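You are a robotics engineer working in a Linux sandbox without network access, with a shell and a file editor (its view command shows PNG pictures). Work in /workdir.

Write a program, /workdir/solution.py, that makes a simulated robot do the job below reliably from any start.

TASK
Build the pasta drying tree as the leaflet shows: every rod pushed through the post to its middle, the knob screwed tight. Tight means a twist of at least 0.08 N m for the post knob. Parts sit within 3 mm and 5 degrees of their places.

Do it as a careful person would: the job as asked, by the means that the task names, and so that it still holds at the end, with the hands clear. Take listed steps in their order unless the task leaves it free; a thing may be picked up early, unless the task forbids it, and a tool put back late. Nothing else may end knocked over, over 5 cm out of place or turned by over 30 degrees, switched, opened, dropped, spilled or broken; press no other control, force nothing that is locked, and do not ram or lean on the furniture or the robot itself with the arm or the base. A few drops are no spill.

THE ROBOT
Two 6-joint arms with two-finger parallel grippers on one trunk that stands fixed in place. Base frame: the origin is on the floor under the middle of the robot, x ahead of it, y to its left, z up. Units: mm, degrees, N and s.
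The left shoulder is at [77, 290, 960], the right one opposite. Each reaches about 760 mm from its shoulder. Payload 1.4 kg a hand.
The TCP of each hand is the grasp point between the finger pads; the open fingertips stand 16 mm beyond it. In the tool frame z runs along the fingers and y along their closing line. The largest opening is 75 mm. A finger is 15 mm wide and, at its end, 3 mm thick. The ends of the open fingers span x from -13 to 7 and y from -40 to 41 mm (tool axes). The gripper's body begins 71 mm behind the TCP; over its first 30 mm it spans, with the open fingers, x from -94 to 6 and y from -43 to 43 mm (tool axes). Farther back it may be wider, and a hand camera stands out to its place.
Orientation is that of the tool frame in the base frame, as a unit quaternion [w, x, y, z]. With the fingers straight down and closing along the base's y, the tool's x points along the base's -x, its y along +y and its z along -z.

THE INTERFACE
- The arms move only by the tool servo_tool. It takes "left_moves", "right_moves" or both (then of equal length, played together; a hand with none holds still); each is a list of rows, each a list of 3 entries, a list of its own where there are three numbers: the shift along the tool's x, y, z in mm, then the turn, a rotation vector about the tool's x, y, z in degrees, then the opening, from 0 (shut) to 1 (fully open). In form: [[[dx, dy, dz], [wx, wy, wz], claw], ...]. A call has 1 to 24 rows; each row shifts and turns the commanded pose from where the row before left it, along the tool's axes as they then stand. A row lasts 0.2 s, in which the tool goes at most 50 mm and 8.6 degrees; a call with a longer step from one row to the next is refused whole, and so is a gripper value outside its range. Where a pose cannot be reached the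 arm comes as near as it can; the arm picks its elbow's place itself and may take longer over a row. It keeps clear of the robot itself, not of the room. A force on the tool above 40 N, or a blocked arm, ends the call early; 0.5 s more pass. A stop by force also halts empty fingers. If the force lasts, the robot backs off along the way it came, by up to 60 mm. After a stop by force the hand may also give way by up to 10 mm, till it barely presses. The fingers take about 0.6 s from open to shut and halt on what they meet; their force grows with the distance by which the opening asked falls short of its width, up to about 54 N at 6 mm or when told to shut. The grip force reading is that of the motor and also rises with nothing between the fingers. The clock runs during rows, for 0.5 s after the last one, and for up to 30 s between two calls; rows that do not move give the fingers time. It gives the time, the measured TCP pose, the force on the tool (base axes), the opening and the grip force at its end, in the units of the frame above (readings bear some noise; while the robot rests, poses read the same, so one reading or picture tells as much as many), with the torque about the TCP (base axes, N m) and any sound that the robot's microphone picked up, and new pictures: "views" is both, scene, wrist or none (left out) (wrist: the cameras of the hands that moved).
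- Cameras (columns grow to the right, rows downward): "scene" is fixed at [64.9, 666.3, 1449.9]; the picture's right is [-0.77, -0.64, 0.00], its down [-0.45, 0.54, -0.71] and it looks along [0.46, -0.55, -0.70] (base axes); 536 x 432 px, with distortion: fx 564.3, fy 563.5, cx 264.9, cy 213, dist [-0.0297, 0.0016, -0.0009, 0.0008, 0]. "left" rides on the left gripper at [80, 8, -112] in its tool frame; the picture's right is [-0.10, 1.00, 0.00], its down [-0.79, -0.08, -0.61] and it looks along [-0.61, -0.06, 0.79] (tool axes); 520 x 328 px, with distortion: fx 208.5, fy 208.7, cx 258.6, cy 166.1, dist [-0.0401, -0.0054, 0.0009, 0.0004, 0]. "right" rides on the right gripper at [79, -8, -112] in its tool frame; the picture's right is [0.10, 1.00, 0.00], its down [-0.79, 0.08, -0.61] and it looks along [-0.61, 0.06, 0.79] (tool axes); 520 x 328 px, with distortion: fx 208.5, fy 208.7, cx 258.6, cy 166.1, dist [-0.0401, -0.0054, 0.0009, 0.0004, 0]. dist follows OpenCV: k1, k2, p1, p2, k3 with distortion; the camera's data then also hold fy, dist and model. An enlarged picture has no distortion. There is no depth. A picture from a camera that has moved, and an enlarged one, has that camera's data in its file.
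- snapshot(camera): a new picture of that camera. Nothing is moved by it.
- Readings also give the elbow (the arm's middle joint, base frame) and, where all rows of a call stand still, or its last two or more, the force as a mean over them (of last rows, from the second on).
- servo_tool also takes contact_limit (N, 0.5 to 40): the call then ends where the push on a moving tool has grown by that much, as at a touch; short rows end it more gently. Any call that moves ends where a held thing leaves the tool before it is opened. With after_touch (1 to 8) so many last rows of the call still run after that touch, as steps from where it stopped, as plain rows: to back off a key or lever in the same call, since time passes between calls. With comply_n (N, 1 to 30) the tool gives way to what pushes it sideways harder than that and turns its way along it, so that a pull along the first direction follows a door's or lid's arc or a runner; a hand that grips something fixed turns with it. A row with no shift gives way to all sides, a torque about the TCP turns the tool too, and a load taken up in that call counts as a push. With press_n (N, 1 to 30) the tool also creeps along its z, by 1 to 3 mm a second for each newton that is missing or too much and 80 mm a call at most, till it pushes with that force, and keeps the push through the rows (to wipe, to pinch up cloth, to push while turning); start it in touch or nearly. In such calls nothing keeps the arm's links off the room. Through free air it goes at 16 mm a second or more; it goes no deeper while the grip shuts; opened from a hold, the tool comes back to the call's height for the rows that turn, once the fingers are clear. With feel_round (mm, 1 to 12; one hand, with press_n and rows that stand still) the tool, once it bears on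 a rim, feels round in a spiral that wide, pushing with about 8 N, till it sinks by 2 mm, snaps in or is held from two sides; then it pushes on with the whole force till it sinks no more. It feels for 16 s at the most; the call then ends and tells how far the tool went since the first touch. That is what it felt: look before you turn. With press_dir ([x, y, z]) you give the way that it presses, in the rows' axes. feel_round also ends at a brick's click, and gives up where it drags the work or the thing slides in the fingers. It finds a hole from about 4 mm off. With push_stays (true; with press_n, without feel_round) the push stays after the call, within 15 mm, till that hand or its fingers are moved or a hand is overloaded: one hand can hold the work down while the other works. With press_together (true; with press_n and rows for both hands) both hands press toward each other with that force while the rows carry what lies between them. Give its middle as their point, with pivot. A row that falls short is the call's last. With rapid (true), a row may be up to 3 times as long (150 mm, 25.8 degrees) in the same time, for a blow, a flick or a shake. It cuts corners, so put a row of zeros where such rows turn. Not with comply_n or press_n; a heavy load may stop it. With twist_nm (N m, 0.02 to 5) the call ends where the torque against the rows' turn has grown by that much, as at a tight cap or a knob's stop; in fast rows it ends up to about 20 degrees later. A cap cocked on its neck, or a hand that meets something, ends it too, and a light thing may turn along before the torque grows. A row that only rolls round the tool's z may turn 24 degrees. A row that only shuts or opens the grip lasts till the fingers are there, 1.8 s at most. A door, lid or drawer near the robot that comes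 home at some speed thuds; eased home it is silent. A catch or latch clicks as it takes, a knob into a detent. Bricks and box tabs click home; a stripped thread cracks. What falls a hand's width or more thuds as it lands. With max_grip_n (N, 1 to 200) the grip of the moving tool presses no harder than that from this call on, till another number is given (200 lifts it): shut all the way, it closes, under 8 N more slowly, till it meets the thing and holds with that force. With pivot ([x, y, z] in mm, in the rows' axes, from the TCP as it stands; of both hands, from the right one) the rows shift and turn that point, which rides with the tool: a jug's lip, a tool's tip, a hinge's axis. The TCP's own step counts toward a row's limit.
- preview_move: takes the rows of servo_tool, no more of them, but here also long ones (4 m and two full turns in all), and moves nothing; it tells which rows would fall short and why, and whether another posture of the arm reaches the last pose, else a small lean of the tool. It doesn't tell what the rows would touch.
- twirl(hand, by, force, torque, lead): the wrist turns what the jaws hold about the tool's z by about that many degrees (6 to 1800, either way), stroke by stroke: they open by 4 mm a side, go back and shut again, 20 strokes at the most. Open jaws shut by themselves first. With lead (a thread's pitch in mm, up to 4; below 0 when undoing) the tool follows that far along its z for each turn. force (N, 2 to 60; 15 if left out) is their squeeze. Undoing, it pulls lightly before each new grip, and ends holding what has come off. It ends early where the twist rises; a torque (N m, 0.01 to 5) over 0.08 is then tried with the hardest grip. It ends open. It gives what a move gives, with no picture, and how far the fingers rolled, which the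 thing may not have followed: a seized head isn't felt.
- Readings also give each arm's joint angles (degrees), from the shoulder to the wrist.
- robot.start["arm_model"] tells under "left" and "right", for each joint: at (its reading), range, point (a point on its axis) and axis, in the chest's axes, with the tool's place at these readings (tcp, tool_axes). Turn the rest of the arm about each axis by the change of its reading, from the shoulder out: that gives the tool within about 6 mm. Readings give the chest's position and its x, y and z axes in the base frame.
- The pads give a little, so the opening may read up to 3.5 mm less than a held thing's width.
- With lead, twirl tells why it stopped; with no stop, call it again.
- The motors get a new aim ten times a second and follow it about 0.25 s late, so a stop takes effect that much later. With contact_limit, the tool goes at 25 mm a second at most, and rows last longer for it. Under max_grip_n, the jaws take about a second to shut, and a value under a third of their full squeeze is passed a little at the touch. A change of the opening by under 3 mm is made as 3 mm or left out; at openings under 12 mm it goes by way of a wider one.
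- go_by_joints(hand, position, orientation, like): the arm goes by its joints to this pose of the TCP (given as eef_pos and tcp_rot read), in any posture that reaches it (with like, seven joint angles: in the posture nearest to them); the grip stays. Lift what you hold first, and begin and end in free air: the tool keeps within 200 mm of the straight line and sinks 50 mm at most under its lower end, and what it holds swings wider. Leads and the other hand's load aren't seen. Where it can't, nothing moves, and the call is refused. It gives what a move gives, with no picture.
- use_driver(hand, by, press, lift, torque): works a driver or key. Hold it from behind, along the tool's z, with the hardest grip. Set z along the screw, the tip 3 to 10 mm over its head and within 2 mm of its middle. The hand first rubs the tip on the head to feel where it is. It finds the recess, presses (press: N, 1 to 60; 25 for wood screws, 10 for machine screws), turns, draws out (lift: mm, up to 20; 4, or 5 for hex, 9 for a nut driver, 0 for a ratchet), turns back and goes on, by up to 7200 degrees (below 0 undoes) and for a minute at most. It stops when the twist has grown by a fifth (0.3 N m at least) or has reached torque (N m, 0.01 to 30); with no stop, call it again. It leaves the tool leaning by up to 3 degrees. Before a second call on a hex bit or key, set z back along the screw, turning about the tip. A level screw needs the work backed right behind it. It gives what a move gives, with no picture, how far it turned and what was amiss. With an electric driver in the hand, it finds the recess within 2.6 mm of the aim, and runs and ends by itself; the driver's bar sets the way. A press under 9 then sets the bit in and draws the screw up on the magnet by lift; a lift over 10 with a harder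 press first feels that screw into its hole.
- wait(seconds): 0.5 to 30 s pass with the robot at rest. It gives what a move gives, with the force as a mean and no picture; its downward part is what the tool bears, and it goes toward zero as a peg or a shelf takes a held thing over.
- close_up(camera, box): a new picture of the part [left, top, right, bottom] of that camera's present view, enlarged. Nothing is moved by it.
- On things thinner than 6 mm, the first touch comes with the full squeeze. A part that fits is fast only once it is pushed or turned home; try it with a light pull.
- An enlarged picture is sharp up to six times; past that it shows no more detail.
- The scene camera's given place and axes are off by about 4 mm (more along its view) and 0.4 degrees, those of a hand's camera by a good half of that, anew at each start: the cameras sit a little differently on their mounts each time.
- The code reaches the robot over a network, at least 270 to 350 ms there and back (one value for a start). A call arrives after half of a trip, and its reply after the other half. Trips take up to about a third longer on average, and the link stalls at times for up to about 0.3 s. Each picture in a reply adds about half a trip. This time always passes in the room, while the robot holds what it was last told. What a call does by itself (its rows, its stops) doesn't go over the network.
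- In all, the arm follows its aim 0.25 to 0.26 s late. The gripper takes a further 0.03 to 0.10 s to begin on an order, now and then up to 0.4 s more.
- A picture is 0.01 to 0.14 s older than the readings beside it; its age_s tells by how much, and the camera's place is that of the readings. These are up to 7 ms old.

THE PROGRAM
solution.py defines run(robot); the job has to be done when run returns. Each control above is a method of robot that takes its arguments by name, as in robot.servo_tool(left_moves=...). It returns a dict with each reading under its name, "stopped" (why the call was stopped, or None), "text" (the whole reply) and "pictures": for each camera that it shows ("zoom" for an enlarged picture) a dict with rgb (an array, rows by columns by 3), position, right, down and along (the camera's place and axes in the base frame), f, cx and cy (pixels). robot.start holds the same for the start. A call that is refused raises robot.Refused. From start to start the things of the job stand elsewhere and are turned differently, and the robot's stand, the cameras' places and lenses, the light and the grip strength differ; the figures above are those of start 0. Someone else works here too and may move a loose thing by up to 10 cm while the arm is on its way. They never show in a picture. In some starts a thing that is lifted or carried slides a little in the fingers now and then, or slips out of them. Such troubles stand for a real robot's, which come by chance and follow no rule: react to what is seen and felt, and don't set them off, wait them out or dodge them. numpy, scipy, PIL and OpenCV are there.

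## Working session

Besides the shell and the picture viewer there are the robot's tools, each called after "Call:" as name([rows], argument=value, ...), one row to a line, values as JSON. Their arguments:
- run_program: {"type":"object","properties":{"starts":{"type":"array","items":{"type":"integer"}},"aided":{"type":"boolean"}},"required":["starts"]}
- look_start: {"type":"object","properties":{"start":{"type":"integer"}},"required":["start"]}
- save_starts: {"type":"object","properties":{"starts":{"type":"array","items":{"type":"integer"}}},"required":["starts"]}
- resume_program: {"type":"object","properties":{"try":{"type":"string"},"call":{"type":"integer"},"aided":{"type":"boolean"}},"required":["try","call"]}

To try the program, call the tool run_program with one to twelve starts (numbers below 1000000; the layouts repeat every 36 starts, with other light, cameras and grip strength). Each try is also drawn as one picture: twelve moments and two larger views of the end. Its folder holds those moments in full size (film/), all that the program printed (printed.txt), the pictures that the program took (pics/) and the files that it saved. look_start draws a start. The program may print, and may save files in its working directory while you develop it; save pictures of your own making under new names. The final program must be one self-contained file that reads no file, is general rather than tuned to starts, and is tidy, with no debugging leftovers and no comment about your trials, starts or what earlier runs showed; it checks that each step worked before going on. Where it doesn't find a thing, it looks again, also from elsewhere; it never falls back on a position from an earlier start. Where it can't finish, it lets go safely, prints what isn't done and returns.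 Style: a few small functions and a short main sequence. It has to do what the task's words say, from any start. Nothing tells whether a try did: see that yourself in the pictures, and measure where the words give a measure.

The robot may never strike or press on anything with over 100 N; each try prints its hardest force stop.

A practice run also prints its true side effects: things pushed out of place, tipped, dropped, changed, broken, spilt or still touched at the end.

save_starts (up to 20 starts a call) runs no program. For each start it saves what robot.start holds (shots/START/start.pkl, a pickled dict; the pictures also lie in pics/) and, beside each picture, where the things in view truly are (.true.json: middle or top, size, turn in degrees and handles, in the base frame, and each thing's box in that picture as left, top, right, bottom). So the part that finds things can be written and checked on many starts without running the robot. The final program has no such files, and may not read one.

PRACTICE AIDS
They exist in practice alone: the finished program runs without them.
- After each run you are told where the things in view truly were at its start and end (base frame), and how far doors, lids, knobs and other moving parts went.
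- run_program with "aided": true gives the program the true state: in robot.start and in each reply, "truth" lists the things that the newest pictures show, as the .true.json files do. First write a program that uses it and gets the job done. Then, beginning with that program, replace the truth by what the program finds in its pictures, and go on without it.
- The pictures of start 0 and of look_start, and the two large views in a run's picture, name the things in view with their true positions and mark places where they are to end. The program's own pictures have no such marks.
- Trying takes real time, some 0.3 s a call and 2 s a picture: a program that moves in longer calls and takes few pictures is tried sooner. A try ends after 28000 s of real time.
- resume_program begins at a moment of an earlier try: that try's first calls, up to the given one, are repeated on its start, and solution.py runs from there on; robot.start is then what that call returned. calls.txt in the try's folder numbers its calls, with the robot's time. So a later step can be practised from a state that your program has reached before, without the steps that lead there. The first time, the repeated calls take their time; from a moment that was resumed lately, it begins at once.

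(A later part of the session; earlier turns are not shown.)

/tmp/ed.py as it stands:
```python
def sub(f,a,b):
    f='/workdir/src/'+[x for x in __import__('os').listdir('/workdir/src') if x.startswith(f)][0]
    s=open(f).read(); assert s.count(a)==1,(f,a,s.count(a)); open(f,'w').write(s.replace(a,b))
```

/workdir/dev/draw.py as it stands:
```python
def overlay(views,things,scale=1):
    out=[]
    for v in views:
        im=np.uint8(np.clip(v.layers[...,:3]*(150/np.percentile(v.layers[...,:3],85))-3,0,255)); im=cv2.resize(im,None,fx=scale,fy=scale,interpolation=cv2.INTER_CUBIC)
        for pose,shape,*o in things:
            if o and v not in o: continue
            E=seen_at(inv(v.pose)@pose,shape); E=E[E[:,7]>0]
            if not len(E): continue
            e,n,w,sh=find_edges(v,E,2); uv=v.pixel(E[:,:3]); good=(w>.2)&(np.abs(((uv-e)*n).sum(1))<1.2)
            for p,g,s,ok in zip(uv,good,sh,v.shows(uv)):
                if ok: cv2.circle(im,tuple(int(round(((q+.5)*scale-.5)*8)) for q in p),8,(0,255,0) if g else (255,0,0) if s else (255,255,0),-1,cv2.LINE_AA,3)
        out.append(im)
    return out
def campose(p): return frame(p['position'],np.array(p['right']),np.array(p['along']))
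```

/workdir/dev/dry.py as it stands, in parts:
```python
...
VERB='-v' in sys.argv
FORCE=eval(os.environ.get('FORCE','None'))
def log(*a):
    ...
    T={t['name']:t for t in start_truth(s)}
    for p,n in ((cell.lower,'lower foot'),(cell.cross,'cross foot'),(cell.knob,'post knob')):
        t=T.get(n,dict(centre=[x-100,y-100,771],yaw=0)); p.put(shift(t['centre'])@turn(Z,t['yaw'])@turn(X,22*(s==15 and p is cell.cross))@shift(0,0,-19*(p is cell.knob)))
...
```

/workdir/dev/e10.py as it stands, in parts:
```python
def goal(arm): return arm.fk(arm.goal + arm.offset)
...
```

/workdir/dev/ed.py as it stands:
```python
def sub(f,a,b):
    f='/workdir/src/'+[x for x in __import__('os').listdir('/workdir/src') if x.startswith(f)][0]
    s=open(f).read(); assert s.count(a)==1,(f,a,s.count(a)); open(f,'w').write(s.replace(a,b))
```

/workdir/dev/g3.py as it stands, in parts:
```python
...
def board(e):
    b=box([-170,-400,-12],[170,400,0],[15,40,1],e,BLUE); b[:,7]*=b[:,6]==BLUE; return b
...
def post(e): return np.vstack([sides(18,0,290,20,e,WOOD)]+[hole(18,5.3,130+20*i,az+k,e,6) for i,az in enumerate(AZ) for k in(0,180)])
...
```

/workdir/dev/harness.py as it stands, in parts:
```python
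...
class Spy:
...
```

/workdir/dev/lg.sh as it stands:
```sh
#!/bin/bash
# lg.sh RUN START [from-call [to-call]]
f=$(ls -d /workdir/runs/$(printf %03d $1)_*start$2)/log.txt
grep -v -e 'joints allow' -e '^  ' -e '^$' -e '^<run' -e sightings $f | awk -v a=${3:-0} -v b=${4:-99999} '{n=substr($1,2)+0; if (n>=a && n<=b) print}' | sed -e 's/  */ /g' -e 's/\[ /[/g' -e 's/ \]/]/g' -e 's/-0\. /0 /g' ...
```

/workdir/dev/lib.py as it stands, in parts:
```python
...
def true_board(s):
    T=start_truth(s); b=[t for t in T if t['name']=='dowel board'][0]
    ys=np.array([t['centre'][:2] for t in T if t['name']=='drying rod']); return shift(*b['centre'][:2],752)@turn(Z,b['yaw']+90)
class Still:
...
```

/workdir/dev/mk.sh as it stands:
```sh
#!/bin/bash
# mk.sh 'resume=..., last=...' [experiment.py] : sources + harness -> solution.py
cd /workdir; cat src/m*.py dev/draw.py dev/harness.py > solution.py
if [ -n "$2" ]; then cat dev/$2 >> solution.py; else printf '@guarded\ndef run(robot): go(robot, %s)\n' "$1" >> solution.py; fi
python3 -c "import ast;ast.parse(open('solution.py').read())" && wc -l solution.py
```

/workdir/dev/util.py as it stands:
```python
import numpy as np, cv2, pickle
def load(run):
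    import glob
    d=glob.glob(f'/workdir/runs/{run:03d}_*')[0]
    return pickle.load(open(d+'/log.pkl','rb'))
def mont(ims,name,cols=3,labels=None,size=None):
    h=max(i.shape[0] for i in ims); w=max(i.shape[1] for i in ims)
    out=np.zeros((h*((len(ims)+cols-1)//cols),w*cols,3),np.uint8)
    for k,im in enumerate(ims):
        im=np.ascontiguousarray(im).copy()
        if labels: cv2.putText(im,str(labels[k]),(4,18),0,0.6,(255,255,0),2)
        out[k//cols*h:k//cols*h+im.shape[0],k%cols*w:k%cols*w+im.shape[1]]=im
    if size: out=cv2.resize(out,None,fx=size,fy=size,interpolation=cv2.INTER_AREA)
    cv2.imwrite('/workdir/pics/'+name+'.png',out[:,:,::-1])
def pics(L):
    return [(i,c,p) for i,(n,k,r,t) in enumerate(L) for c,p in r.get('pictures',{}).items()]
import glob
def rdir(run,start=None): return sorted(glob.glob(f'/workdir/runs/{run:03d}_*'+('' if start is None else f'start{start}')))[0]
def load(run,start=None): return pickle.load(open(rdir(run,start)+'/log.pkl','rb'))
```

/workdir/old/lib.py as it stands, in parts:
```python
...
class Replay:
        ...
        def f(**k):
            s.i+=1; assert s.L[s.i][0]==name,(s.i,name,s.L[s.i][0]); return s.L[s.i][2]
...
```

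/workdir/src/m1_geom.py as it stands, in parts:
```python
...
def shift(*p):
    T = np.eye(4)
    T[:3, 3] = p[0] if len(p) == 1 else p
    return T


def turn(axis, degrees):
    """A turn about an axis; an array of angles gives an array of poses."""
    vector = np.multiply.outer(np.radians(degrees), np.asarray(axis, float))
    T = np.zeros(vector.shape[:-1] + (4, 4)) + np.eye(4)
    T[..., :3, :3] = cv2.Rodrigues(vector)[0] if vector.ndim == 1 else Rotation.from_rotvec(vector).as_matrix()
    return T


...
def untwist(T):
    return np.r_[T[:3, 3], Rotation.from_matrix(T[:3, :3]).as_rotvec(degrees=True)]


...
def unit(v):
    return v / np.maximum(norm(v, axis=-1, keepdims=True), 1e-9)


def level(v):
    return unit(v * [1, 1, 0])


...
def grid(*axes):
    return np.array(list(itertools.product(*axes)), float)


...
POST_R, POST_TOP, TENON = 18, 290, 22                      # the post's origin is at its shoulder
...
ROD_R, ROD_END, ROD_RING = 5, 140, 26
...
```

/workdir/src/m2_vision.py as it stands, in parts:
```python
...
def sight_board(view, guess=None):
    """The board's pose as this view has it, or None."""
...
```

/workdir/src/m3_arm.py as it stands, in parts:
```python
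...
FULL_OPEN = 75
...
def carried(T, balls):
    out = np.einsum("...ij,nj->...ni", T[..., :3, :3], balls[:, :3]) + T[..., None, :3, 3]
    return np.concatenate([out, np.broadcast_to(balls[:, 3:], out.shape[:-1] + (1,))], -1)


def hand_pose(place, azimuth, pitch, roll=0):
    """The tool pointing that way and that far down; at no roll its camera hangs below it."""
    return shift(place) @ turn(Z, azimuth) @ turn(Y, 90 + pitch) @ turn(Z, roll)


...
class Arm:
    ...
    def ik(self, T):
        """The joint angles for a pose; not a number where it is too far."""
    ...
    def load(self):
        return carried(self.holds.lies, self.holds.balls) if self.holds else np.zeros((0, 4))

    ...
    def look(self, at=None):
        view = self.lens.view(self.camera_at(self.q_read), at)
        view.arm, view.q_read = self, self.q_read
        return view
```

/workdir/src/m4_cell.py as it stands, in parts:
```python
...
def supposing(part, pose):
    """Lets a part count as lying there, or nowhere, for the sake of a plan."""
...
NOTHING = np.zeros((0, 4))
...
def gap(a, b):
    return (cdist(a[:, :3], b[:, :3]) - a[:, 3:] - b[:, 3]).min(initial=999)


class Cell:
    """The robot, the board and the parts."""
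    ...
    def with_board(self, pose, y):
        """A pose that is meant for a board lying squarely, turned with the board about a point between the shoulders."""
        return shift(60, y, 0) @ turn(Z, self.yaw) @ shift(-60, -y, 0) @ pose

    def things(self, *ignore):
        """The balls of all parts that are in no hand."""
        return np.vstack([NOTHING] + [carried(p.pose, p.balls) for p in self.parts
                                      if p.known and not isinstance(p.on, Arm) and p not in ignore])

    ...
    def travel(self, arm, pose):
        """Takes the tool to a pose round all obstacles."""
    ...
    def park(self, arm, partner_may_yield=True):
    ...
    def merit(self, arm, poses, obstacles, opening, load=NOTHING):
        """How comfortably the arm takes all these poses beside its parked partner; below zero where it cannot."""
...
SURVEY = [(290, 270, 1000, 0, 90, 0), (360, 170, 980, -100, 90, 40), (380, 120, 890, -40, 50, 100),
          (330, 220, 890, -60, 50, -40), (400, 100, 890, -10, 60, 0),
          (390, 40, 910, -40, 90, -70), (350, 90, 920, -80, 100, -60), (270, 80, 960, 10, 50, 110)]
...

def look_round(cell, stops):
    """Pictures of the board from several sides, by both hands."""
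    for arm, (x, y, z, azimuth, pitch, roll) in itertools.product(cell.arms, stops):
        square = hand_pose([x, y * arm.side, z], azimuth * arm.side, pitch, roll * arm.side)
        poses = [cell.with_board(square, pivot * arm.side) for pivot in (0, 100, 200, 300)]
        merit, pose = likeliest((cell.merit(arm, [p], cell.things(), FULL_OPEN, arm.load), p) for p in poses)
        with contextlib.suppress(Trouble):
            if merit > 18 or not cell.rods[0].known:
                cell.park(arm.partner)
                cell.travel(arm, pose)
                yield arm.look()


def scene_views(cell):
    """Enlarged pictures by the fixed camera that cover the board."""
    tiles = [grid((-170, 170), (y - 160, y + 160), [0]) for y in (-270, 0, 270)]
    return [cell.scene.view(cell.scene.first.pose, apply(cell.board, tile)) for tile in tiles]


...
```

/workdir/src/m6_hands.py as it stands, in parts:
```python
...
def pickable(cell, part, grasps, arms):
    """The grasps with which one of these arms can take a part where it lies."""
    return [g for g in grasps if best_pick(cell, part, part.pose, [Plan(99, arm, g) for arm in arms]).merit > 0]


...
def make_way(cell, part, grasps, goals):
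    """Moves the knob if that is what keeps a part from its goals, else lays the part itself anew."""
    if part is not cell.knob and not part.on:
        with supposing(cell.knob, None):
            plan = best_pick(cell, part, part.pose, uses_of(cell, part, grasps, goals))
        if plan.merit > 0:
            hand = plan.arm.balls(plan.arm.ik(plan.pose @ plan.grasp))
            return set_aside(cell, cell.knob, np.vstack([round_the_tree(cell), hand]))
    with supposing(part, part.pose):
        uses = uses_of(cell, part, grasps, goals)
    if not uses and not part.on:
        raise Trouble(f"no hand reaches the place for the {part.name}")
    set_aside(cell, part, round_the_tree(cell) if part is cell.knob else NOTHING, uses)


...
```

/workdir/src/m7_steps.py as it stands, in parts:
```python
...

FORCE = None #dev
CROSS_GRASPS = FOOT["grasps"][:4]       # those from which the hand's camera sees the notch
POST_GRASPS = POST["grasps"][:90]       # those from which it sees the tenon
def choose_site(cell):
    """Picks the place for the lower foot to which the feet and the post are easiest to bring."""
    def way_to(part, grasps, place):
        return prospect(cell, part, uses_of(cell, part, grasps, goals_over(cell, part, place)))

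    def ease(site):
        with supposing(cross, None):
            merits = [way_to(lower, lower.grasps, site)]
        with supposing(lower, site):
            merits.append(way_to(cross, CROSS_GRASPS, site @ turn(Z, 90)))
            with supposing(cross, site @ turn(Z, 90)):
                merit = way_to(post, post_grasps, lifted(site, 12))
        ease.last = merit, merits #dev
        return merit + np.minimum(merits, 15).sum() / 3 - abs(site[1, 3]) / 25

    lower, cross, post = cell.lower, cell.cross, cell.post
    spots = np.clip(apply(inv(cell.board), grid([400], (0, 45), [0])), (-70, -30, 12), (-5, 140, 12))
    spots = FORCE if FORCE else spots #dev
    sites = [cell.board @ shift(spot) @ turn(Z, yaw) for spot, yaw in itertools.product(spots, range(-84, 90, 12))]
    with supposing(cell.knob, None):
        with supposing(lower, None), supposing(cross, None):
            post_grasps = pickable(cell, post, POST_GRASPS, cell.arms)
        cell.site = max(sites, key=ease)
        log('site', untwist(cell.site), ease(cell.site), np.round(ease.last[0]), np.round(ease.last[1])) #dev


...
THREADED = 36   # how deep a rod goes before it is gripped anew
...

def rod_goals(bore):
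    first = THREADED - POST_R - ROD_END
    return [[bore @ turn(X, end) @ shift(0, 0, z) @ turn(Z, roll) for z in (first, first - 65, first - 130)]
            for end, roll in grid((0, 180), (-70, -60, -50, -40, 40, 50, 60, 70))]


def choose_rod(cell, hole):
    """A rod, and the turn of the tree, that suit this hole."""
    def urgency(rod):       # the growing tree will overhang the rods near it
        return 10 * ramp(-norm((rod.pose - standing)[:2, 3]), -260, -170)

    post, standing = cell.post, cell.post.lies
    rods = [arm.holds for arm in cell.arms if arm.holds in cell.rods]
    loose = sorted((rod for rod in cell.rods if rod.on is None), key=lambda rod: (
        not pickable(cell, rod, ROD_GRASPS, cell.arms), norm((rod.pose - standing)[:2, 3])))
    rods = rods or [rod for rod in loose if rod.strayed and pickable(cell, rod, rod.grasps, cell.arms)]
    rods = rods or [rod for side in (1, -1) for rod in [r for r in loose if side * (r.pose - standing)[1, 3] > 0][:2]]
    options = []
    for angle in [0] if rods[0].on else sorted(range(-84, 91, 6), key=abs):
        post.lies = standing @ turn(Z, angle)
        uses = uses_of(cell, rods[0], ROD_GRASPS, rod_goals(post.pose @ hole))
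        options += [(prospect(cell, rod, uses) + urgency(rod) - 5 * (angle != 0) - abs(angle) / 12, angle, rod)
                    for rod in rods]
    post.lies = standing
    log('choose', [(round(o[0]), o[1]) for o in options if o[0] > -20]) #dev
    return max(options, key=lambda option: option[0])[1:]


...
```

```bash
cd /workdir; cat > /tmp/e.py <<'E'
exec(open('/workdir/dev/ed.py').read())
sub('m7','''    with supposing(cell.knob, None):
        with supposing(lower, None), supposing(cross, None):
            post_grasps = pickable(cell, post, POST_GRASPS, cell.arms)
''','''    with supposing(cell.knob, None):
        with supposing(lower, None), supposing(cross, None):
            post_grasps = pickable(cell, post, POST_GRASPS, cell.arms)
            sites = [site for site in sites if gap(carried(site, cell.feet.balls), cell.things()) > 4]
''')
E
python3 /tmp/e.py
(FORCE='[(15,-85,12)]' timeout 400 python3 dev/dry.py 22 -v 2>&1 | cut -c1-200 | grep -v "joint\|by read\|offset\|rod at\|   knob" > /tmp/o1) & (FORCE='[(15,-60,12)]' timeout 400 python3 dev/dry.py 22 -v 2>&1 | cut -c1-200 | grep -v "joint\|by read\|offset\|rod at\|   knob" > /tmp/o2); wait; head -60 /tmp/o1; echo ======; head -12 /tmp/o2; tail -3 /tmp/o2
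```

```text
== choose the site
site [378.6 320.7 764.    0.    0.   94. ] 2.6415023392823507 5.0 [17. 15.]
== lay the lower foot
aside from [273. 275. 752.] []
  to [197.6 282.1 752. ]
fetch lower foot left 16.8 [ 45.   0.   9.   0. 180.   0.]
== mount the cross foot
fetch cross foot left 15.4 [ 45.   0.   9.   0. 180.   0.]
   seated [ 0. -0. 24.  0. -0.  0.]
== stand the post
fetch post left 5.5 [  6.    4.7  70.3 122.1  42.1 -90.4]
   seated [-0.  0. 22.  0. -0. -0.]
== fit rod 1
choose [(22, 0), (22, 0), (29, 0), (32, 0), (16, -6), (16, -6), (24, -6), (26, -6), (16, 6), (17, 6), (24, 6), (27, 6), (15, -12), (15, -12), (24, -12), (24, -12), (16, 12), (17, 12), (24, 12), (27, 1
fetch rod left 22.2 [ -7.    0.   80.  127.3   0.  127.3]
the right hand finds no place to look from
the right hand finds no place to look from []
choose [(33, 0)]
fetch rod left 24.4 [ -7.   -0.   80.  127.3   0.  127.3]
the right hand finds no place to look from
the right hand finds no place to look from []
choose [(33, 0)]
fetch rod left 24.4 [ -7.   -0.   80.  127.3   0.  127.3]
the right hand finds no place to look from
the right hand finds no place to look from []
choose [(33, 0)]
fetch rod left 24.4 [ -7.   -0.   80.  127.3   0.  127.3]
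the right hand finds no place to look from
the right hand finds no place to look from []
choose [(33, 0)]
fetch rod left 24.4 [ -7.   -0.   80.  127.3   0.  127.3]
== fit rod 2
choose [(-11, 0), (8, 0), (16, 0), (23, 0), (-17, -6), (7, -6), (18, -6), (17, -6), (-17, 6), (7, 6), (-7, 6), (17, 6), (-12, -12), (7, -12), (18, -12), (21, -12), (-18, 12), (6, 12), (-12, -18), (7, 
reach_top left 20 -30 29.9
fetch rod left 24.0 [ -6.8   0.   81.8 142.8   0.  109.6]
the right hand finds no place to look from
the right hand finds no place to look from []
choose [(36, 0)]
fetch rod left 26.0 [  -6.8    0.    81.8 -142.8   -0.  -109.6]
the right hand finds no place to look from
the right hand finds no place to look from []
choose [(36, 0)]
fetch rod left 26.0 [  -6.8    0.    81.8 -142.8   -0.  -109.6]
== fit rod 3
choose [(22, 0), (23, 0), (31, 0), (25, 0), (16, -6), (18, -6), (25, -6), (18, -6), (16, 6), (18, 6), (26, 6), (22, 6), (16, -12), (17, -12), (25, -12), (17, -12), (15, 12), (17, 12), (26, 12), (21, 1
fetch rod left 23.1 [ -7.    0.   80.  127.3   0.  127.3]
the right hand finds no place to look from
the right hand finds no place to look from []
choose [(41, 0)]
fetch rod left 32.5 [ -7.   -0.   80.  127.3   0.  127.3]
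the right hand finds no place to look from
the right hand finds no place to look from []
choose [(41, 0)]
fetch rod left 32.5 [ -7.   -0.   80.  127.3   0.  127.3]
== fit rod 4
choose [(-17, -6), (2, -6), (13, -6), (8, -6), (-17, -12), (-17, -12), (12, -12), (8, -12), (-18, -18), (-18, -18), (12, -18), (7, -18), (-18, -24), (1, -24), (11, -24), (7, -24), (-18, -30), (5, -30)
reach_top left 25 -42 27.8
fetch rod left 24.0 [ -6.8   0.   81.8 142.8   0.  109.6]
== fit rod 5
choose [(1, 12), (1, 12), (0, 12), (8, 18), (8, 18), (3, 18), (14, 24), (14, 24), (3, 24), (4, -30), (14, 30), (14, 30), (4, 30), (-19, -36), (-19, -36), (6, -36), (10, 36), (14, 36), (4, 36), (-20, -
======
== choose the site
site [360.6 338.1 764.    0.    0.   10. ] -2.357460401086737 1.0 [17. 16.]
== lay the lower foot
aside from [273. 275. 752.] []
  to [298.8 172.4 752. ]
fetch lower foot left 16.7 [ 45.   0.   9.   0. 180.   0.]
== mount the cross foot
fetch cross foot left 15.6 [ 45.   0.   9.   0. 180.   0.]
   seated [ 0.  0. 24.  0.  0. -0.]
== stand the post
fetch post left 1.2 [  6.6   3.8  70.3 127.5  34.2 -94.4]
   seated [-0. -0. 22.  0. -0.  0.]
   dragged 5
== check the rods
22 [307. 369.] [361. 338.  10.] 100 s -18 0 0 0 -54 0 0 0 0 36 48 0 | knob knob | l23 l25 l0 l25 l25 l25 l19 l26 l26 l26 l24 l27 l32 l32 l14 l16 | 247/6 230/14 268/106 280/64 254/120 229/32 284/133 22
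```

```bash
cd /workdir; cat > /tmp/e.py <<'E'
exec(open('/workdir/dev/ed.py').read())
sub('m7','''def rod_goals(bore):
    first = THREADED - POST_R - ROD_END
    return [[bore @ turn(X, end) @ shift(0, 0, z) @ turn(Z, roll) for z in (first, first - 65, first - 130)]
            for end, roll in grid((0, 180), (-70, -60, -50, -40, 40, 50, 60, 70))]
''','''def rod_goals(cell, hole):
    """The ways to thread a rod. Where an arm hardly reaches the tree, only those that it can watch from its side."""
    first, bore = THREADED - POST_R - ROD_END, cell.post.pose @ hole
    goals = [[bore @ turn(X, end) @ shift(0, 0, z) @ turn(Z, roll) for z in (first, first - 65, first - 130)]
             for end, roll in grid((0, 180), (-70, -60, -50, -40, 40, 50, 60, 70))]
    far = [way for way in cell.to_shoulders(bore) if norm(way) > 570]
    return [goal for goal in goals if all(level(goal[0][:3, 0]) @ unit(way) > SIDE for way in far)]
''')
s=open('/workdir/src/m7_steps.py').read().replace('rod_goals(post.pose @ hole)','rod_goals(cell, hole)').replace('FORCE = None #dev','FORCE = None; SIDE = .2 #dev'); open('/workdir/src/m7_steps.py','w').write(s)
sub('m4','''    def things(self, *ignore):''','''    def to_shoulders(self, pose):
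        return [(arm.base_as_read - pose)[:3, 3] * [1, 1, 0] for arm in self.arms]

    def things(self, *ignore):''')
E
python3 /tmp/e.py
sed -i "s/^FORCE=eval(os.environ.get('FORCE','None'))/FORCE=eval(os.environ.get('FORCE','None')); SIDE=float(os.environ.get('SIDE',.2))/" dev/dry.py
cat > /tmp/f.sh <<'E'
FORCE="[($1,12)]" SIDE=$2 timeout 200 python3 dev/dry.py 22 -v 2>&1 | grep -v "joint\|by read\|offset\|rod at\|   knob\|^choose\|\[\]$\|seated\|^==\|dragged\|^fetch\|^reach" | cut -c1-420 | uniq -c > /tmp/o_$1_$2
E
bash /tmp/f.sh -70,-90 .2 & bash /tmp/f.sh -25,-90 .2; wait; for f in /tmp/o_*; do echo $f; head -20 $f; done
```

```text
/tmp/o_-25,-90_.2
      1 site [354.4 288.5 764.    0.    0.   94. ] 9.788539239786147 11.0 [17. 16.]
      1   to [325.6 451.9 752. ]
      1 aside from [109.2 560.  765. ] [('left', 19)]
      1   to [533.6 150.2 765. ]
      1 22 [307. 369.] [354. 288.  94.] 60 s -72 84 42 84 -42 84 48 72 | knob rod | l24 l24 l2 l25 l25 l18 l17 l14 l19 l17 l19 l16 | 226/10 221/3 134/13 235/1 194/3 207/5 224/11 221/6 221/7 219/3 261/3 281/2 226/2 282/3 272/4 269/9 282/4 |
/tmp/o_-70,-90_.2
      1 site [323.1 256.1 764.    0.    0.   94. ] 11.608462532970425 12.0 [17. 16.]
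      1   to [333.3 436.5 752. ]
      1 aside from [447.3 233.5 765. ] [('left', 24), ('left', 19)]
      1   to [ 51.6 615.6 765. ]
      1 out of the left arm's reach
      1 22 [307. 369.] [323. 256.  94.] 87 s -66 72 42 -48 -66 84 48 78 | knob rod | l24 l25 l5 l25 l25 l18 l27 l24 l16 l13 l24 l6 | 242/5 252/6 144/9 193/4 194/4 266/3 184/14 246/5 254/4 214/5 261/3 280/12 180/1 282/3 278/8 269/9 282/13 |
```

```bash
cd /workdir; rm /tmp/o_*; bash /tmp/f.sh -15,-74 .2 & bash /tmp/f.sh -40,-74 .2; wait; for f in /tmp/o_*; do echo $f; head -20 $f; done
cat > /tmp/c.py <<'E'
exec(open('/workdir/dev/lib.py').read())
import time
for s in list(range(20))+[21,22,26]:
    cell=Cell(Spy(Still(pickle.load(open(f'/workdir/shots/{s}/start.pkl','rb'))))); B=true_board(s); t=time.time()
    fs=[sight_board(c.first) for c in (cell.scene,cell.left.lens,cell.right.lens)]
    print(s,*[(np.round(untwist(inv(B)@f.poses[0])[[0,1,5]]).astype(int).tolist(),round(float(f.share),2)) if f else None for f in fs],round(time.time()-t))
E
python3 /tmp/c.py
```

```text
/tmp/o_-15,-74_.2
      1 site [349.8 306.8 764.    0.    0.  106. ] 13.850491178321796 16.0 [17. 16.]
     16 the knob cannot be moved
      1 FAILED lay the lower foot
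      1 22 [307. 369.] [350. 307. 106.] 12 s  | knob knob knob knob knob knob knob knob knob knob knob knob knob knob knob knob |  |  |
/tmp/o_-40,-74_.2
      1 site [332.4 288.8 764.    0.    0.  106. ] 10.31794629669634 12.0 [17. 16.]
      1   to [331.7 459.  752. ]
      1   to [241.6 480.7 752. ]
      1 22 [307. 369.] [332. 289. 106.] 61 s 90 90 42 -84 -60 -84 48 -72 | knob knob | l24 l25 l10 l25 l25 l18 l17 l17 l16 l17 l13 l11 | 279/4 221/7 134/12 181/12 198/6 245/2 178/19 246/6 217/6 232/7 266/7 283/11 251/0 271/1 273/10 270/2 272/7 |
0 ([6, -1, 1], 0.82) ([4, 8, 4], 0.78) ([8, -21, 0], 0.75) 6
1 ([-10, 5, 0], 0.76) ([3, 11, 2], 0.81) ([1, 11, 0], 0.81) 6
2 ([6, 0, -1], 0.75) ([2, 4, 2], 0.73) ([-15, 8, 3], 0.78) 7
3 ([10, -3, 0], 0.82) ([-14, 7, 4], 0.78) ([3, 28, 3], 0.59) 7
4 ([-9, -14, 0], 0.75) ([-5, -6, -5], 0.79) ([1, -7, -3], 0.72) 7
5 ([0, 5, 1], 0.69) None ([10, 0, 4], 0.74) 7
6 ([0, -7, 0], 0.71) ([-1, 12, 2], 0.8) ([-1, 3, -2], 0.8) 7
7 ([8, -5, -1], 0.67) ([-8, 1, -1], 0.8) ([3, 2, 1], 0.8) 7
8 ([10, -10, 0], 0.85) ([-16, -10, -3], 0.77) ([-15, -1, 2], 0.71) 7
9 ([10, 4, 0], 0.75) ([8, 4, 0], 0.81) ([-31, -8, 2], 0.57) 7
10 ([-2, -7, 0], 0.71) ([-9, 51, 1], 0.63) ([6, -9, -1], 0.79) 7
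11 ([3, -3, 0], 0.74) ([3, 1, -2], 0.71) ([2, -1, -3], 0.75) 6
12 ([-7, 7, 0], 0.7) ([-1, -27, 2], 0.79) ([-10, -2, 1], 0.79) 6
13 ([-15, 4, -1], 0.87) ([-5, -18, -2], 0.82) ([1, -5, -3], 0.78) 6
14 ([2, -3, 0], 0.76) ([5, 12, 2], 0.81) ([7, 6, -3], 0.78) 6
15 ([-4, 9, 0], 0.78) ([-3, 7, 0], 0.71) ([-1, -8, -1], 0.73) 6
16 ([-5, 15, 0], 0.71) ([-5, 8, 0], 0.85) ([11, 7, 2], 0.81) 5
17 ([-4, -3, 0], 0.77) ([1, -7, -1], 0.74) ([0, -4, -1], 0.77) 6
18 ([0, -1, 0], 0.76) ([9, 0, 4], 0.73) ([-14, 5, 5], 0.72) 6
19 ([3, -5, 0], 0.74) ([1, -1, 3], 0.79) ([6, 7, -2], 0.82) 6
21 None ([0, -6, 1], 0.81) ([-21, 9, 1], 0.85) 6
22 ([-6, 0, 1], 0.78) ([17, 31, 4], 0.78) None 6
26 ([9, 5, 0], 0.62) ([4, -6, 0], 0.77) ([5, -2, -5], 0.77) 6
```

```bash
cd /workdir; cat > /tmp/e.py <<'E'
exec(open('/workdir/dev/ed.py').read())
sub('m7','''    spots = FORCE if FORCE else spots #dev
''','''    if elbow_room(spots[0]) < 270:
        spots = [max((-40, -74, 12), (-40, 154, 12), key=elbow_room)]
''')
sub('m7','''    def ease(site):''','''    def elbow_room(spot):
        return norm(cell.to_shoulders(cell.board @ shift(spot)), axis=1).min()

    def ease(site):''')
sub('m7','FORCE = None; SIDE = .2 #dev\n','')
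sub('m7','> SIDE for','> .2 for')
E
python3 /tmp/e.py; sed -i 's/^    for p,n in ((cell.lower/    cell.knob.strayed=False\n&/' dev/dry.py
(timeout 200 python3 dev/dry.py 26 2>&1 | grep -v "\[\]$" | cut -c1-300| uniq -c ) & (timeout 200 python3 dev/dry.py 21 2>&1 | cut -c1-300 | uniq -c); wait; bash dev/mk.sh 'last=6'
```

```text
      1    slack left -0.7 back_off
      1    slack right -0.7 back_off
      1 21 [331. -82.] [324.  44.  61.] 84 s 0 72 42 0 -54 78 48 -72 | cross foot | r29 r20 l13 l28 l32 l27 r28 r32 r29 r31 r29 r22 | 245/7 214/26 199/5 210/1 169/7 198/2 180/3 209/1 173/6 184/5 283/10 262/8 183/8 257/7 261/9 263/13 278/8 |
      2 the knob cannot be moved
      1    slack left -0.8 back_off
      1    slack right -0.8 back_off
      1 26 [379. -36.] [374.   0.  60.] 115 s 0 -12 36 0 24 0 -30 66 | cross foot knob knob | r29 r29 l16 l26 r32 r29 l32 r31 l32 r32 r28 r21 | 305/10 221/4 143/5 190/3 199/3 191/4 175/9 209/3 182/3 205/1 286/1 265/4 198/7 287/2 272/1 270/3 276/3 |
2633 solution.py
```

Call:
run_program(starts=[22,58,21], aided=true)

```text
start 22: the program ran to its end; ended at 993 s after 571 calls; force stops 0; side effects: none; picture: runs/055_start22/film.png
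truly, at the start (base frame, mm): lower foot middle [219.0, 433.0, 764.0], turned -132.0 degrees; cross foot middle [138.0, 489.0, 764.0], turned 46.0 degrees; drilled post middle [399.0, 472.0, 774.0], turned -91.0 degrees; drying rod middle [50.0, 614.0, 765.0], turned 46.0 degrees; drying rod middle [79.0, 586.0, 765.0], turned 46.0 degrees; drying rod middle [108.0, 559.0, 765.0], turned 46.0 degrees; drying rod middle [448.0, 234.0, 765.0], turned 46.0 degrees; drying rod middle [477.0, 206.0, 765.0], turned 46.0 degrees; drying rod middle [506.0, 179.0, 765.0], turned 46.0 degrees; drying rod middle [535.0, 151.0, 765.0], turned 46.0 degrees; drying rod middle [564.0, 124.0, 765.0], turned 46.0 degrees; post knob middle [273.0, 275.0, 771.0], turned -69.0 degrees; dowel board middle [307.0, 369.0, 757.0], turned -44.0 degrees; drying tree leaflet middle [397.0, 728.0, 873.0], turned -44.0 degrees
truly, at the end (base frame, mm): lower foot middle [327.0, 293.0, 764.0], turned 117.0 degrees; cross foot middle [327.0, 293.0, 764.0], turned 27.0 degrees; drilled post middle [326.0, 293.0, 916.0], turned -63.0 degrees; drying rod middle [50.0, 614.0, 765.0], turned 46.0 degrees; drying rod middle [79.0, 586.0, 765.0], turned 46.0 degrees; drying rod middle [108.0, 559.0, 765.0], turned 46.0 degrees; drying rod middle [448.0, 234.0, 765.0], turned 46.0 degrees; drying rod middle [327.0, 292.0, 905.0], turned -62.0 degrees; drying rod middle [327.0, 292.0, 925.0], turned 27.0 degrees; drying rod middle [535.0, 151.0, 765.0], turned 46.0 degrees; drying rod middle [564.0, 124.0, 765.0], turned 46.0 degrees; post knob middle [328.0, 455.0, 771.0], turned 109.0 degrees; dowel board middle [307.0, 369.0, 757.0], turned -44.0 degrees; drying tree leaflet middle [397.0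, 728.0, 873.0], turned -44.0 degrees
the board was not found

start 58: the program ran to its end; ended at 571 s after 327 calls; force stops 0; side effects: none; picture: runs/055_start58/film.png
truly, at the start (base frame, mm): lower foot middle [219.0, 433.0, 764.0], turned -132.0 degrees; cross foot middle [138.0, 489.0, 764.0], turned 46.0 degrees; drilled post middle [399.0, 472.0, 774.0], turned -91.0 degrees; drying rod middle [50.0, 614.0, 765.0], turned 46.0 degrees; drying rod middle [79.0, 586.0, 765.0], turned 46.0 degrees; drying rod middle [108.0, 559.0, 765.0], turned 46.0 degrees; drying rod middle [448.0, 234.0, 765.0], turned 46.0 degrees; drying rod middle [477.0, 206.0, 765.0], turned 46.0 degrees; drying rod middle [506.0, 179.0, 765.0], turned 46.0 degrees; drying rod middle [535.0, 151.0, 765.0], turned 46.0 degrees; drying rod middle [564.0, 124.0, 765.0], turned 46.0 degrees; post knob middle [273.0, 275.0, 771.0], turned -69.0 degrees; dowel board middle [307.0, 369.0, 757.0], turned -44.0 degrees; drying tree leaflet middle [397.0, 728.0, 873.0], turned -44.0 degrees
truly, at the end (base frame, mm): lower foot middle [219.0, 433.0, 764.0], turned -132.0 degrees; cross foot middle [138.0, 489.0, 764.0], turned 46.0 degrees; drilled post middle [399.0, 472.0, 774.0], turned -91.0 degrees; drying rod middle [50.0, 614.0, 765.0], turned 46.0 degrees; drying rod middle [79.0, 586.0, 765.0], turned 46.0 degrees; drying rod middle [108.0, 559.0, 765.0], turned 46.0 degrees; drying rod middle [448.0, 234.0, 765.0], turned 46.0 degrees; drying rod middle [477.0, 206.0, 765.0], turned 46.0 degrees; drying rod middle [506.0, 179.0, 765.0], turned 46.0 degrees; drying rod middle [535.0, 151.0, 765.0], turned 46.0 degrees; drying rod middle [564.0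, 124.0, 765.0], turned 46.0 degrees; post knob middle [273.0, 275.0, 771.0], turned -69.0 degrees; dowel board middle [307.0, 369.0, 757.0], turned -44.0 degrees; drying tree leaflet middle [397.0, 728.0, 873.0], turned -44.0 degrees
the board was not found
the board was not found
the board was not found
the board was not found
the board was not found
the board was not found
FAILED find the parts

start 21: the program ran to its end; ended at 734 s after 451 calls; force stops 0; side effects: none; picture: runs/055_start21/film.png
truly, at the start (base frame, mm): lower foot middle [375.0, -10.0, 764.0], turned -108.0 degrees; cross foot middle [208.0, 47.0, 764.0], turned -85.0 degrees; drilled post middle [469.0, -75.0, 774.0], turned -136.0 degrees; drying rod middle [325.0, 273.0, 765.0], turned 1.0 degrees; drying rod middle [325.0, 233.0, 765.0], turned 1.0 degrees; drying rod middle [326.0, 193.0, 765.0], turned 1.0 degrees; drying rod middle [335.0, -277.0, 765.0], turned 1.0 degrees; drying rod middle [336.0, -317.0, 765.0], turned 1.0 degrees; drying rod middle [336.0, -357.0, 765.0], turned 1.0 degrees; drying rod middle [337.0, -397.0, 765.0], turned 1.0 degrees; drying rod middle [338.0, -437.0, 765.0], turned 1.0 degrees; post knob middle [235.0, -179.0, 771.0], turned 150.0 degrees; dowel board middle [331.0, -82.0, 757.0], turned -89.0 degrees; drying tree leaflet middle [654.0, 19.0, 873.0], turned -98.0 degrees
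truly, at the end (base frame, mm): lower foot middle [325.0, 45.0, 764.0], turned -53.0 degrees; cross foot middle [325.0, 46.0, 764.0], turned 37.0 degrees; drilled post middle [325.0, 45.0, 916.0], turned -53.0 degrees; drying rod middle [325.0, 272.0, 765.0], turned 1.0 degrees; drying rod middle [325.0, 45.0, 925.0], turned 38.0 degrees; drying rod middle [326.0, 45.0, 905.0], turned 127.0 degrees; drying rod middle [335.0, -277.0, 765.0], turned 1.0 degrees; drying rod middle [336.0, -317.0, 765.0], turned 1.0 degrees; drying rod middle [336.0, -357.0, 765.0], turned 1.0 degrees; drying rod middle [337.0, -397.0, 765.0], turned 1.0 degrees; drying rod middle [338.0, -437.0, 765.0], turned 1.0 degrees; post knob middle [235.0, -179.0, 771.0], turned 150.0 degrees; dowel board middle [331.0, -82.0, 757.0], turned -89.0 degrees
```

```bash
cd /workdir; for s in 22 58; do bash dev/lg.sh 55 $s | grep "sightings\|said\|TROUBLE" | cut -c1-230 | head -9; done;  bash dev/lg.sh 55 22 | grep "obs " | cut -c1-150 | awk 'NR%6==0' | head -24; python3 - <<'E'
import cv2,glob,numpy as np
fs=sorted(glob.glob('/workdir/runs/055_start58/pics/*_left.png'))[1:9]+sorted(glob.glob('/workdir/runs/055_start58/pics/*_right.png'))[1:9]
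ims=[]
for f in fs:
    im=cv2.resize(cv2.imread(f),(400,252)); cv2.putText(im,f.split('/')[-1],(5,15),0,.5,(0,0,255)); ims.append(im)
while len(ims)%4: ims.append(0*ims[0])
cv2.imwrite('/tmp/v.jpg',np.vstack([np.hstack(ims[i:i+4]) for i in range(0,len(ims),4)]))
E
```

```text
[57] TROUBLE the board was not found survey:1253 calibrate_on:1087
[57] TROUBLE the board was not found survey:1253 calibrate_on:1087
[111] TROUBLE the board was not found survey:1253 calibrate_on:1087
[165] TROUBLE the board was not found survey:1253 calibrate_on:1087
[219] TROUBLE the board was not found survey:1253 calibrate_on:1087
[273] TROUBLE the board was not found survey:1253 calibrate_on:1087
[327] TROUBLE the board was not found survey:1253 calibrate_on:1087
[145] obs left [-0.5 -0.9 1.4 0 0.1 0] lower [-0.8 0.1 0 0 0 0.8] 77/78 [53]
[167] obs left [0 0 -0.1 0 0 0] lower [-0.2 -0.6 0 0 0 -0.2] 86/86 [60]
[193] obs left [0 0 0 0 0 0] cross [0.2 -0.5 2.2 -0.3 -0.4 -0.2] 51/64 [33, 30, 29, 29]
[226] obs left [0 -0.3 -0.2 0 0 0] right [0 0 0 0 0 0] lower [-0.3 -0.2 0 0 0 -0.1] cross [0.2 0.1 0 0.6 0.8 0.1] 49/49 51/52 94/129 74/118 [104, 68, 
[260] obs left [-1.3 -0.7 -3.1 0.1 0 -0.2] right [2.9 -0.4 2 0 0.3 -0.2] pair [-0.1 -0.5 0 0 0 -0.4] post [-0.2 0.1 -0.3 -0.2 0.8 -0.1] 5/5 47/56 181/
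[290] obs left [0 0.2 -0.2 0 0 0.1] right [0 0 0 0 0 0] pair [-2.6 0.4 0 0 0 0.9] post [0 0 -0.2 0 0.1 0.1] 30/47 49/60 121/187 73/83 [111, 92, 92, 87
[322] obs left [-2.1 -0.4 -1.7 0 -0.2 0] post [0.2 0.3 0 0 0 0] 97/100 [67]
[358] obs left [0.3 -0.5 1.3 0 0.1 -0.2] right [0 0 0 0 0 0] post [0.1 0 0 0 0 0.1] rod [-0.5 0 -0.3 0 0 0.1] 54/56 64/76 186/196 31/37 [147]
[387] obs left [-0.1 -0.6 0 0 0.1 -0.1] right [0 0 0 0 0 0] post [-0.1 -0.3 -0.3 -0.6 0.8 -0.5] rod [-0.1 0 -0.2 0 -0.1 0] 23/25 68/73 169/182 58/78 [
[411] obs left [-0.4 -0.7 0.1 0 0.1 -0.2] right [0 0 0 0 0 0] post [0 -0.1 0 0 0 0] rod [0.2 -0.4 0.4 -0.5 0.7 0] 99/112 81/83 166/189 79/94 [186, 143
[444] obs left [-1 0.2 -3.2 0 -0.1 0] post [1.1 -0.4 0 0 0 -0.1] rod [0 0 0 -0.2 0.2 0] 91/98 31/36 [81]
[475] obs left [0 0 0 0 0 0] rod [0.3 -0.5 -0.7 0.2 0.5 0] 70/91 [43]
[511] obs left [1.3 -0.7 1.1 0.6 0.3 -0.6] right [0 0 0 0 0 0] post [0.3 -3.7 0 0 0 0.4] rod [-0.1 -0.3 0.4 -0.5 -0.7 0] 109/117 99/107 152/183 46/55 
[538] obs left [-0.3 0.1 -0.1 -0.1 0 0] right [0 0 0 0 0 0] post [0 -1.4 -0.3 0 0.4 0.7] rod [0 0 0.1 0 0.1 0] 82/93 50/53 150/181 55/74 [153, 149, 15
[564] obs left [-0.2 0.2 0.1 0 0 0] right [0 0 0 0 0 0] post [0.1 0.1 0 0 0 0.1] rod [0.4 -0.1 0 -0.2 -0.1 0] 82/90 60/79 162/188 62/74 [155, 122, 122
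```

View /tmp/v.jpg

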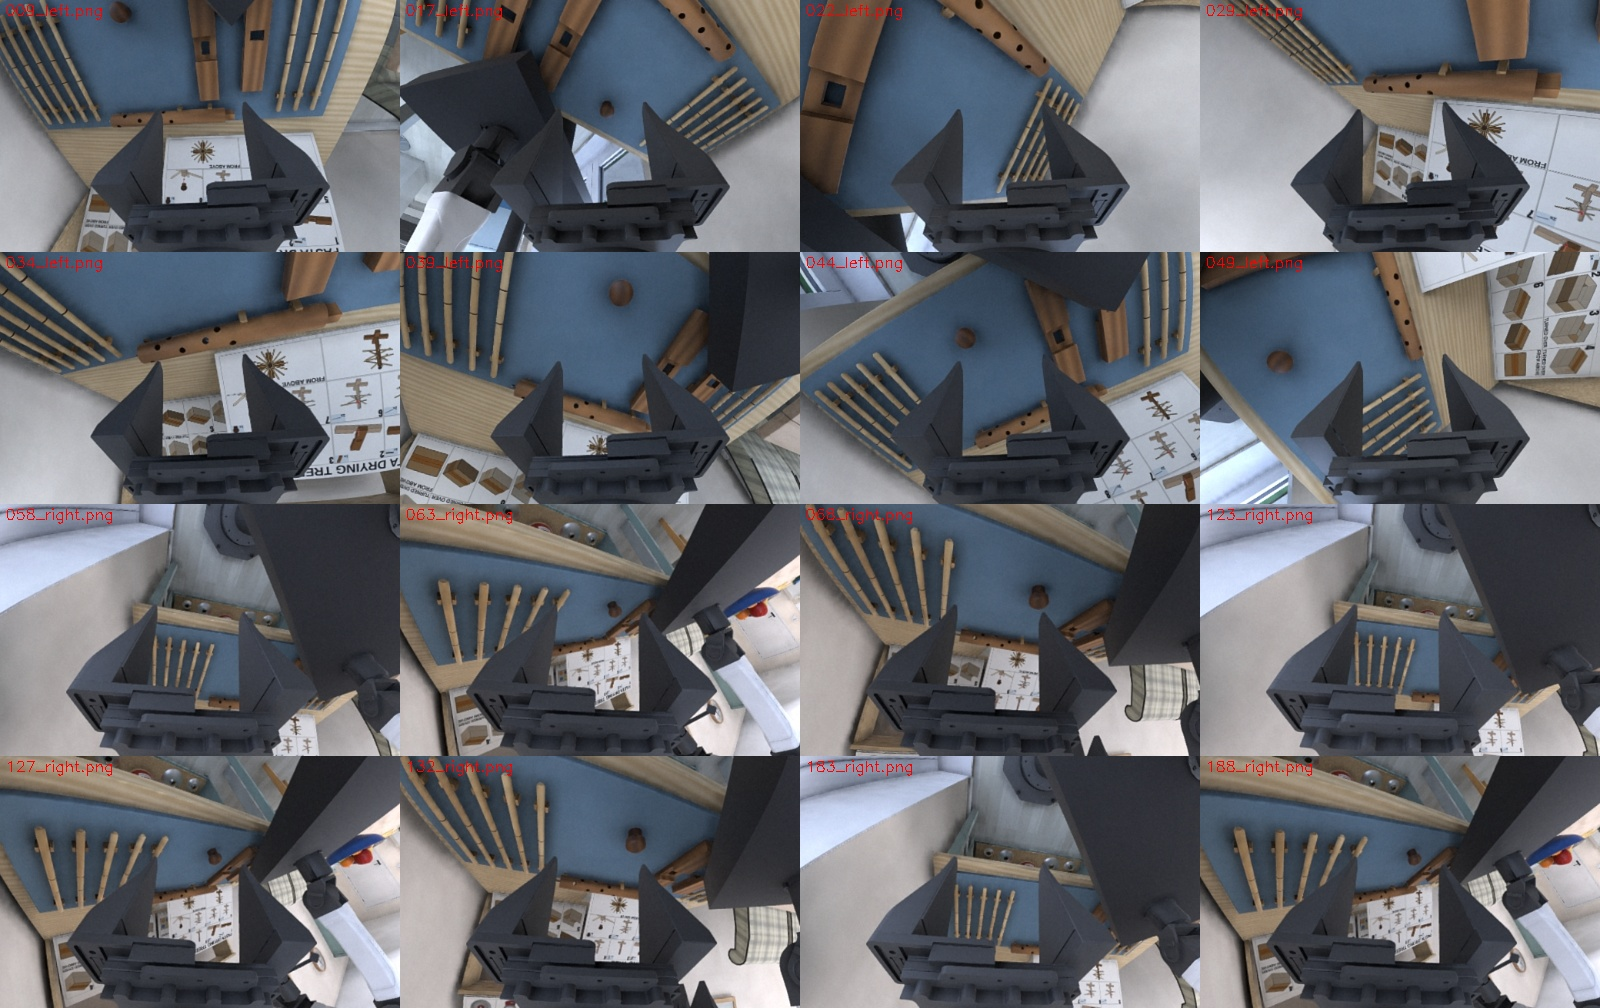

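```bash
cd /workdir; cat > /tmp/e.py <<'E'
exec(open('/workdir/dev/ed.py').read())
s=open('/workdir/src/m4_cell.py').read()
a=s.index('def look_round'); b=s.index('def scene_views')
s=s[:a]+'''def poses_near(cell, arm, stop):
    """A stop for looking at the board, then poses ever farther from it that have the board in sight."""
    for k in range(1500):
        x, y, z, azimuth, pitch, roll = stop + cell.random.normal(0, np.array([8, 8, 5, 4, 3, 4]) * k / 100)
        pose = hand_pose([x, y * arm.side, max(z, stop[2])], azimuth * arm.side, pitch, roll * arm.side)
        pose = cell.with_board(pose, cell.random.uniform(0, 300) * arm.side)
        eye = inv(cell.board) @ pose @ arm.camera @ turn(X, 15)
        seen = eye[:2, 3] + eye[:2, 2] * eye[2, 3] / max(-eye[2, 2], .01)
        if (np.abs(seen) < (130, 330)).all() or not k and abs(cell.yaw) < 10:
            yield pose


def look_round(cell, stops):
    """Pictures of the board from several sides, by both hands."""
    for arm, stop in itertools.product(cell.arms, stops):
        things, least = cell.things(), 18 if cell.rods[0].known else 5
        for pose in poses_near(cell, arm, stop):
            if cell.merit(arm, [pose], things, FULL_OPEN, arm.load) > least:
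                with contextlib.suppress(Trouble):
                    cell.park(arm.partner)
                    cell.travel(arm, pose)
                    yield arm.look()
                break


'''+s[b:]
open('/workdir/src/m4_cell.py','w').write(s)
E
python3 /tmp/e.py; cat > /tmp/b.py <<'E'
exec(open('/workdir/dev/lib.py').read())
import time
for s in (22,21,0,3,7,15,19,12):
    cell=Cell(Spy(Still(pickle.load(open(f'/workdir/shots/{s}/start.pkl','rb'))))); cell.board=true_board(s); t=time.time()
    out=[]
    for arm in cell.arms:
        for stop in SURVEY:
            r=next(((k,p) for k,p in enumerate(poses_near(cell,arm,stop)) if cell.merit(arm,[p],NOTHING,FULL_OPEN)>5),(None,None))
            out.append(r[0])
            if s==22 and r[0] is not None and arm is cell.right: print('   ',np.round(r[1][:3,3]),np.round(arm.ik(r[1])))
    print(s,cell.board[:2,3],out,round(time.time()-t,1))
E
python3 /tmp/b.py
```

```text
    [ 343.  -47. 1003.] [40. 20. 76. 69. 87.  4.]
    [ 257.   87. 1001.] [ 60.  -3. 120.  15.  69. -88.]
    [360. 142. 890.] [  56.   30.   99.   15.   76. -107.]
    [346.  17. 890.] [ 36.  31.  90.  42.  53. -24.]
    [302. 147. 890.] [62. 37. 78. 35. 93.  5.]
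    [245. 167. 910.] [63. 55. 40. 72. 83. 32.]
    [377.  86. 927.] [44. 40. 66. 59. 86. 79.]
    [274. 105. 967.] [ 74.  14. 105.  26. 109. -86.]
22 [307. 369.] [123, 1, 0, 16, 0, 0, 0, 0, 4, 9, 43, 1, 0, 58, 36, 21] 0.4
21 [331. -82.] [4, 12, 0, 0, 0, 0, 23, 0, 48, 18, 0, 0, 0, 0, 43, 0] 0.2
0 [484.  43.] [38, 1, 0, 0, 0, 0, 41, 0, 50, 2, 0, 0, 0, 0, 23, 0] 0.3
3 [521.  73.] [1, 2, 0, 0, 0, 0, 5, 0, 1, 1, 0, 4, 0, 0, 7, 0] 0.2
7 [ 373. -114.] [2, 24, 0, 0, 0, 0, 32, 0, 46, 20, 0, 0, 0, 0, 37, 0] 0.3
15 [529.  14.] [1, 1, 0, 0, 0, 0, 1, 0, 2, 1, 0, 0, 0, 0, 9, 0] 0.2
19 [328. -30.] [40, 15, 0, 0, 0, 0, 28, 0, 49, 20, 0, 0, 0, 0, 42, 0] 0.3
12 [380. -12.] [40, 24, 0, 0, 0, 0, 36, 0, 43, 21, 0, 0, 0, 0, 30, 0] 0.3
```

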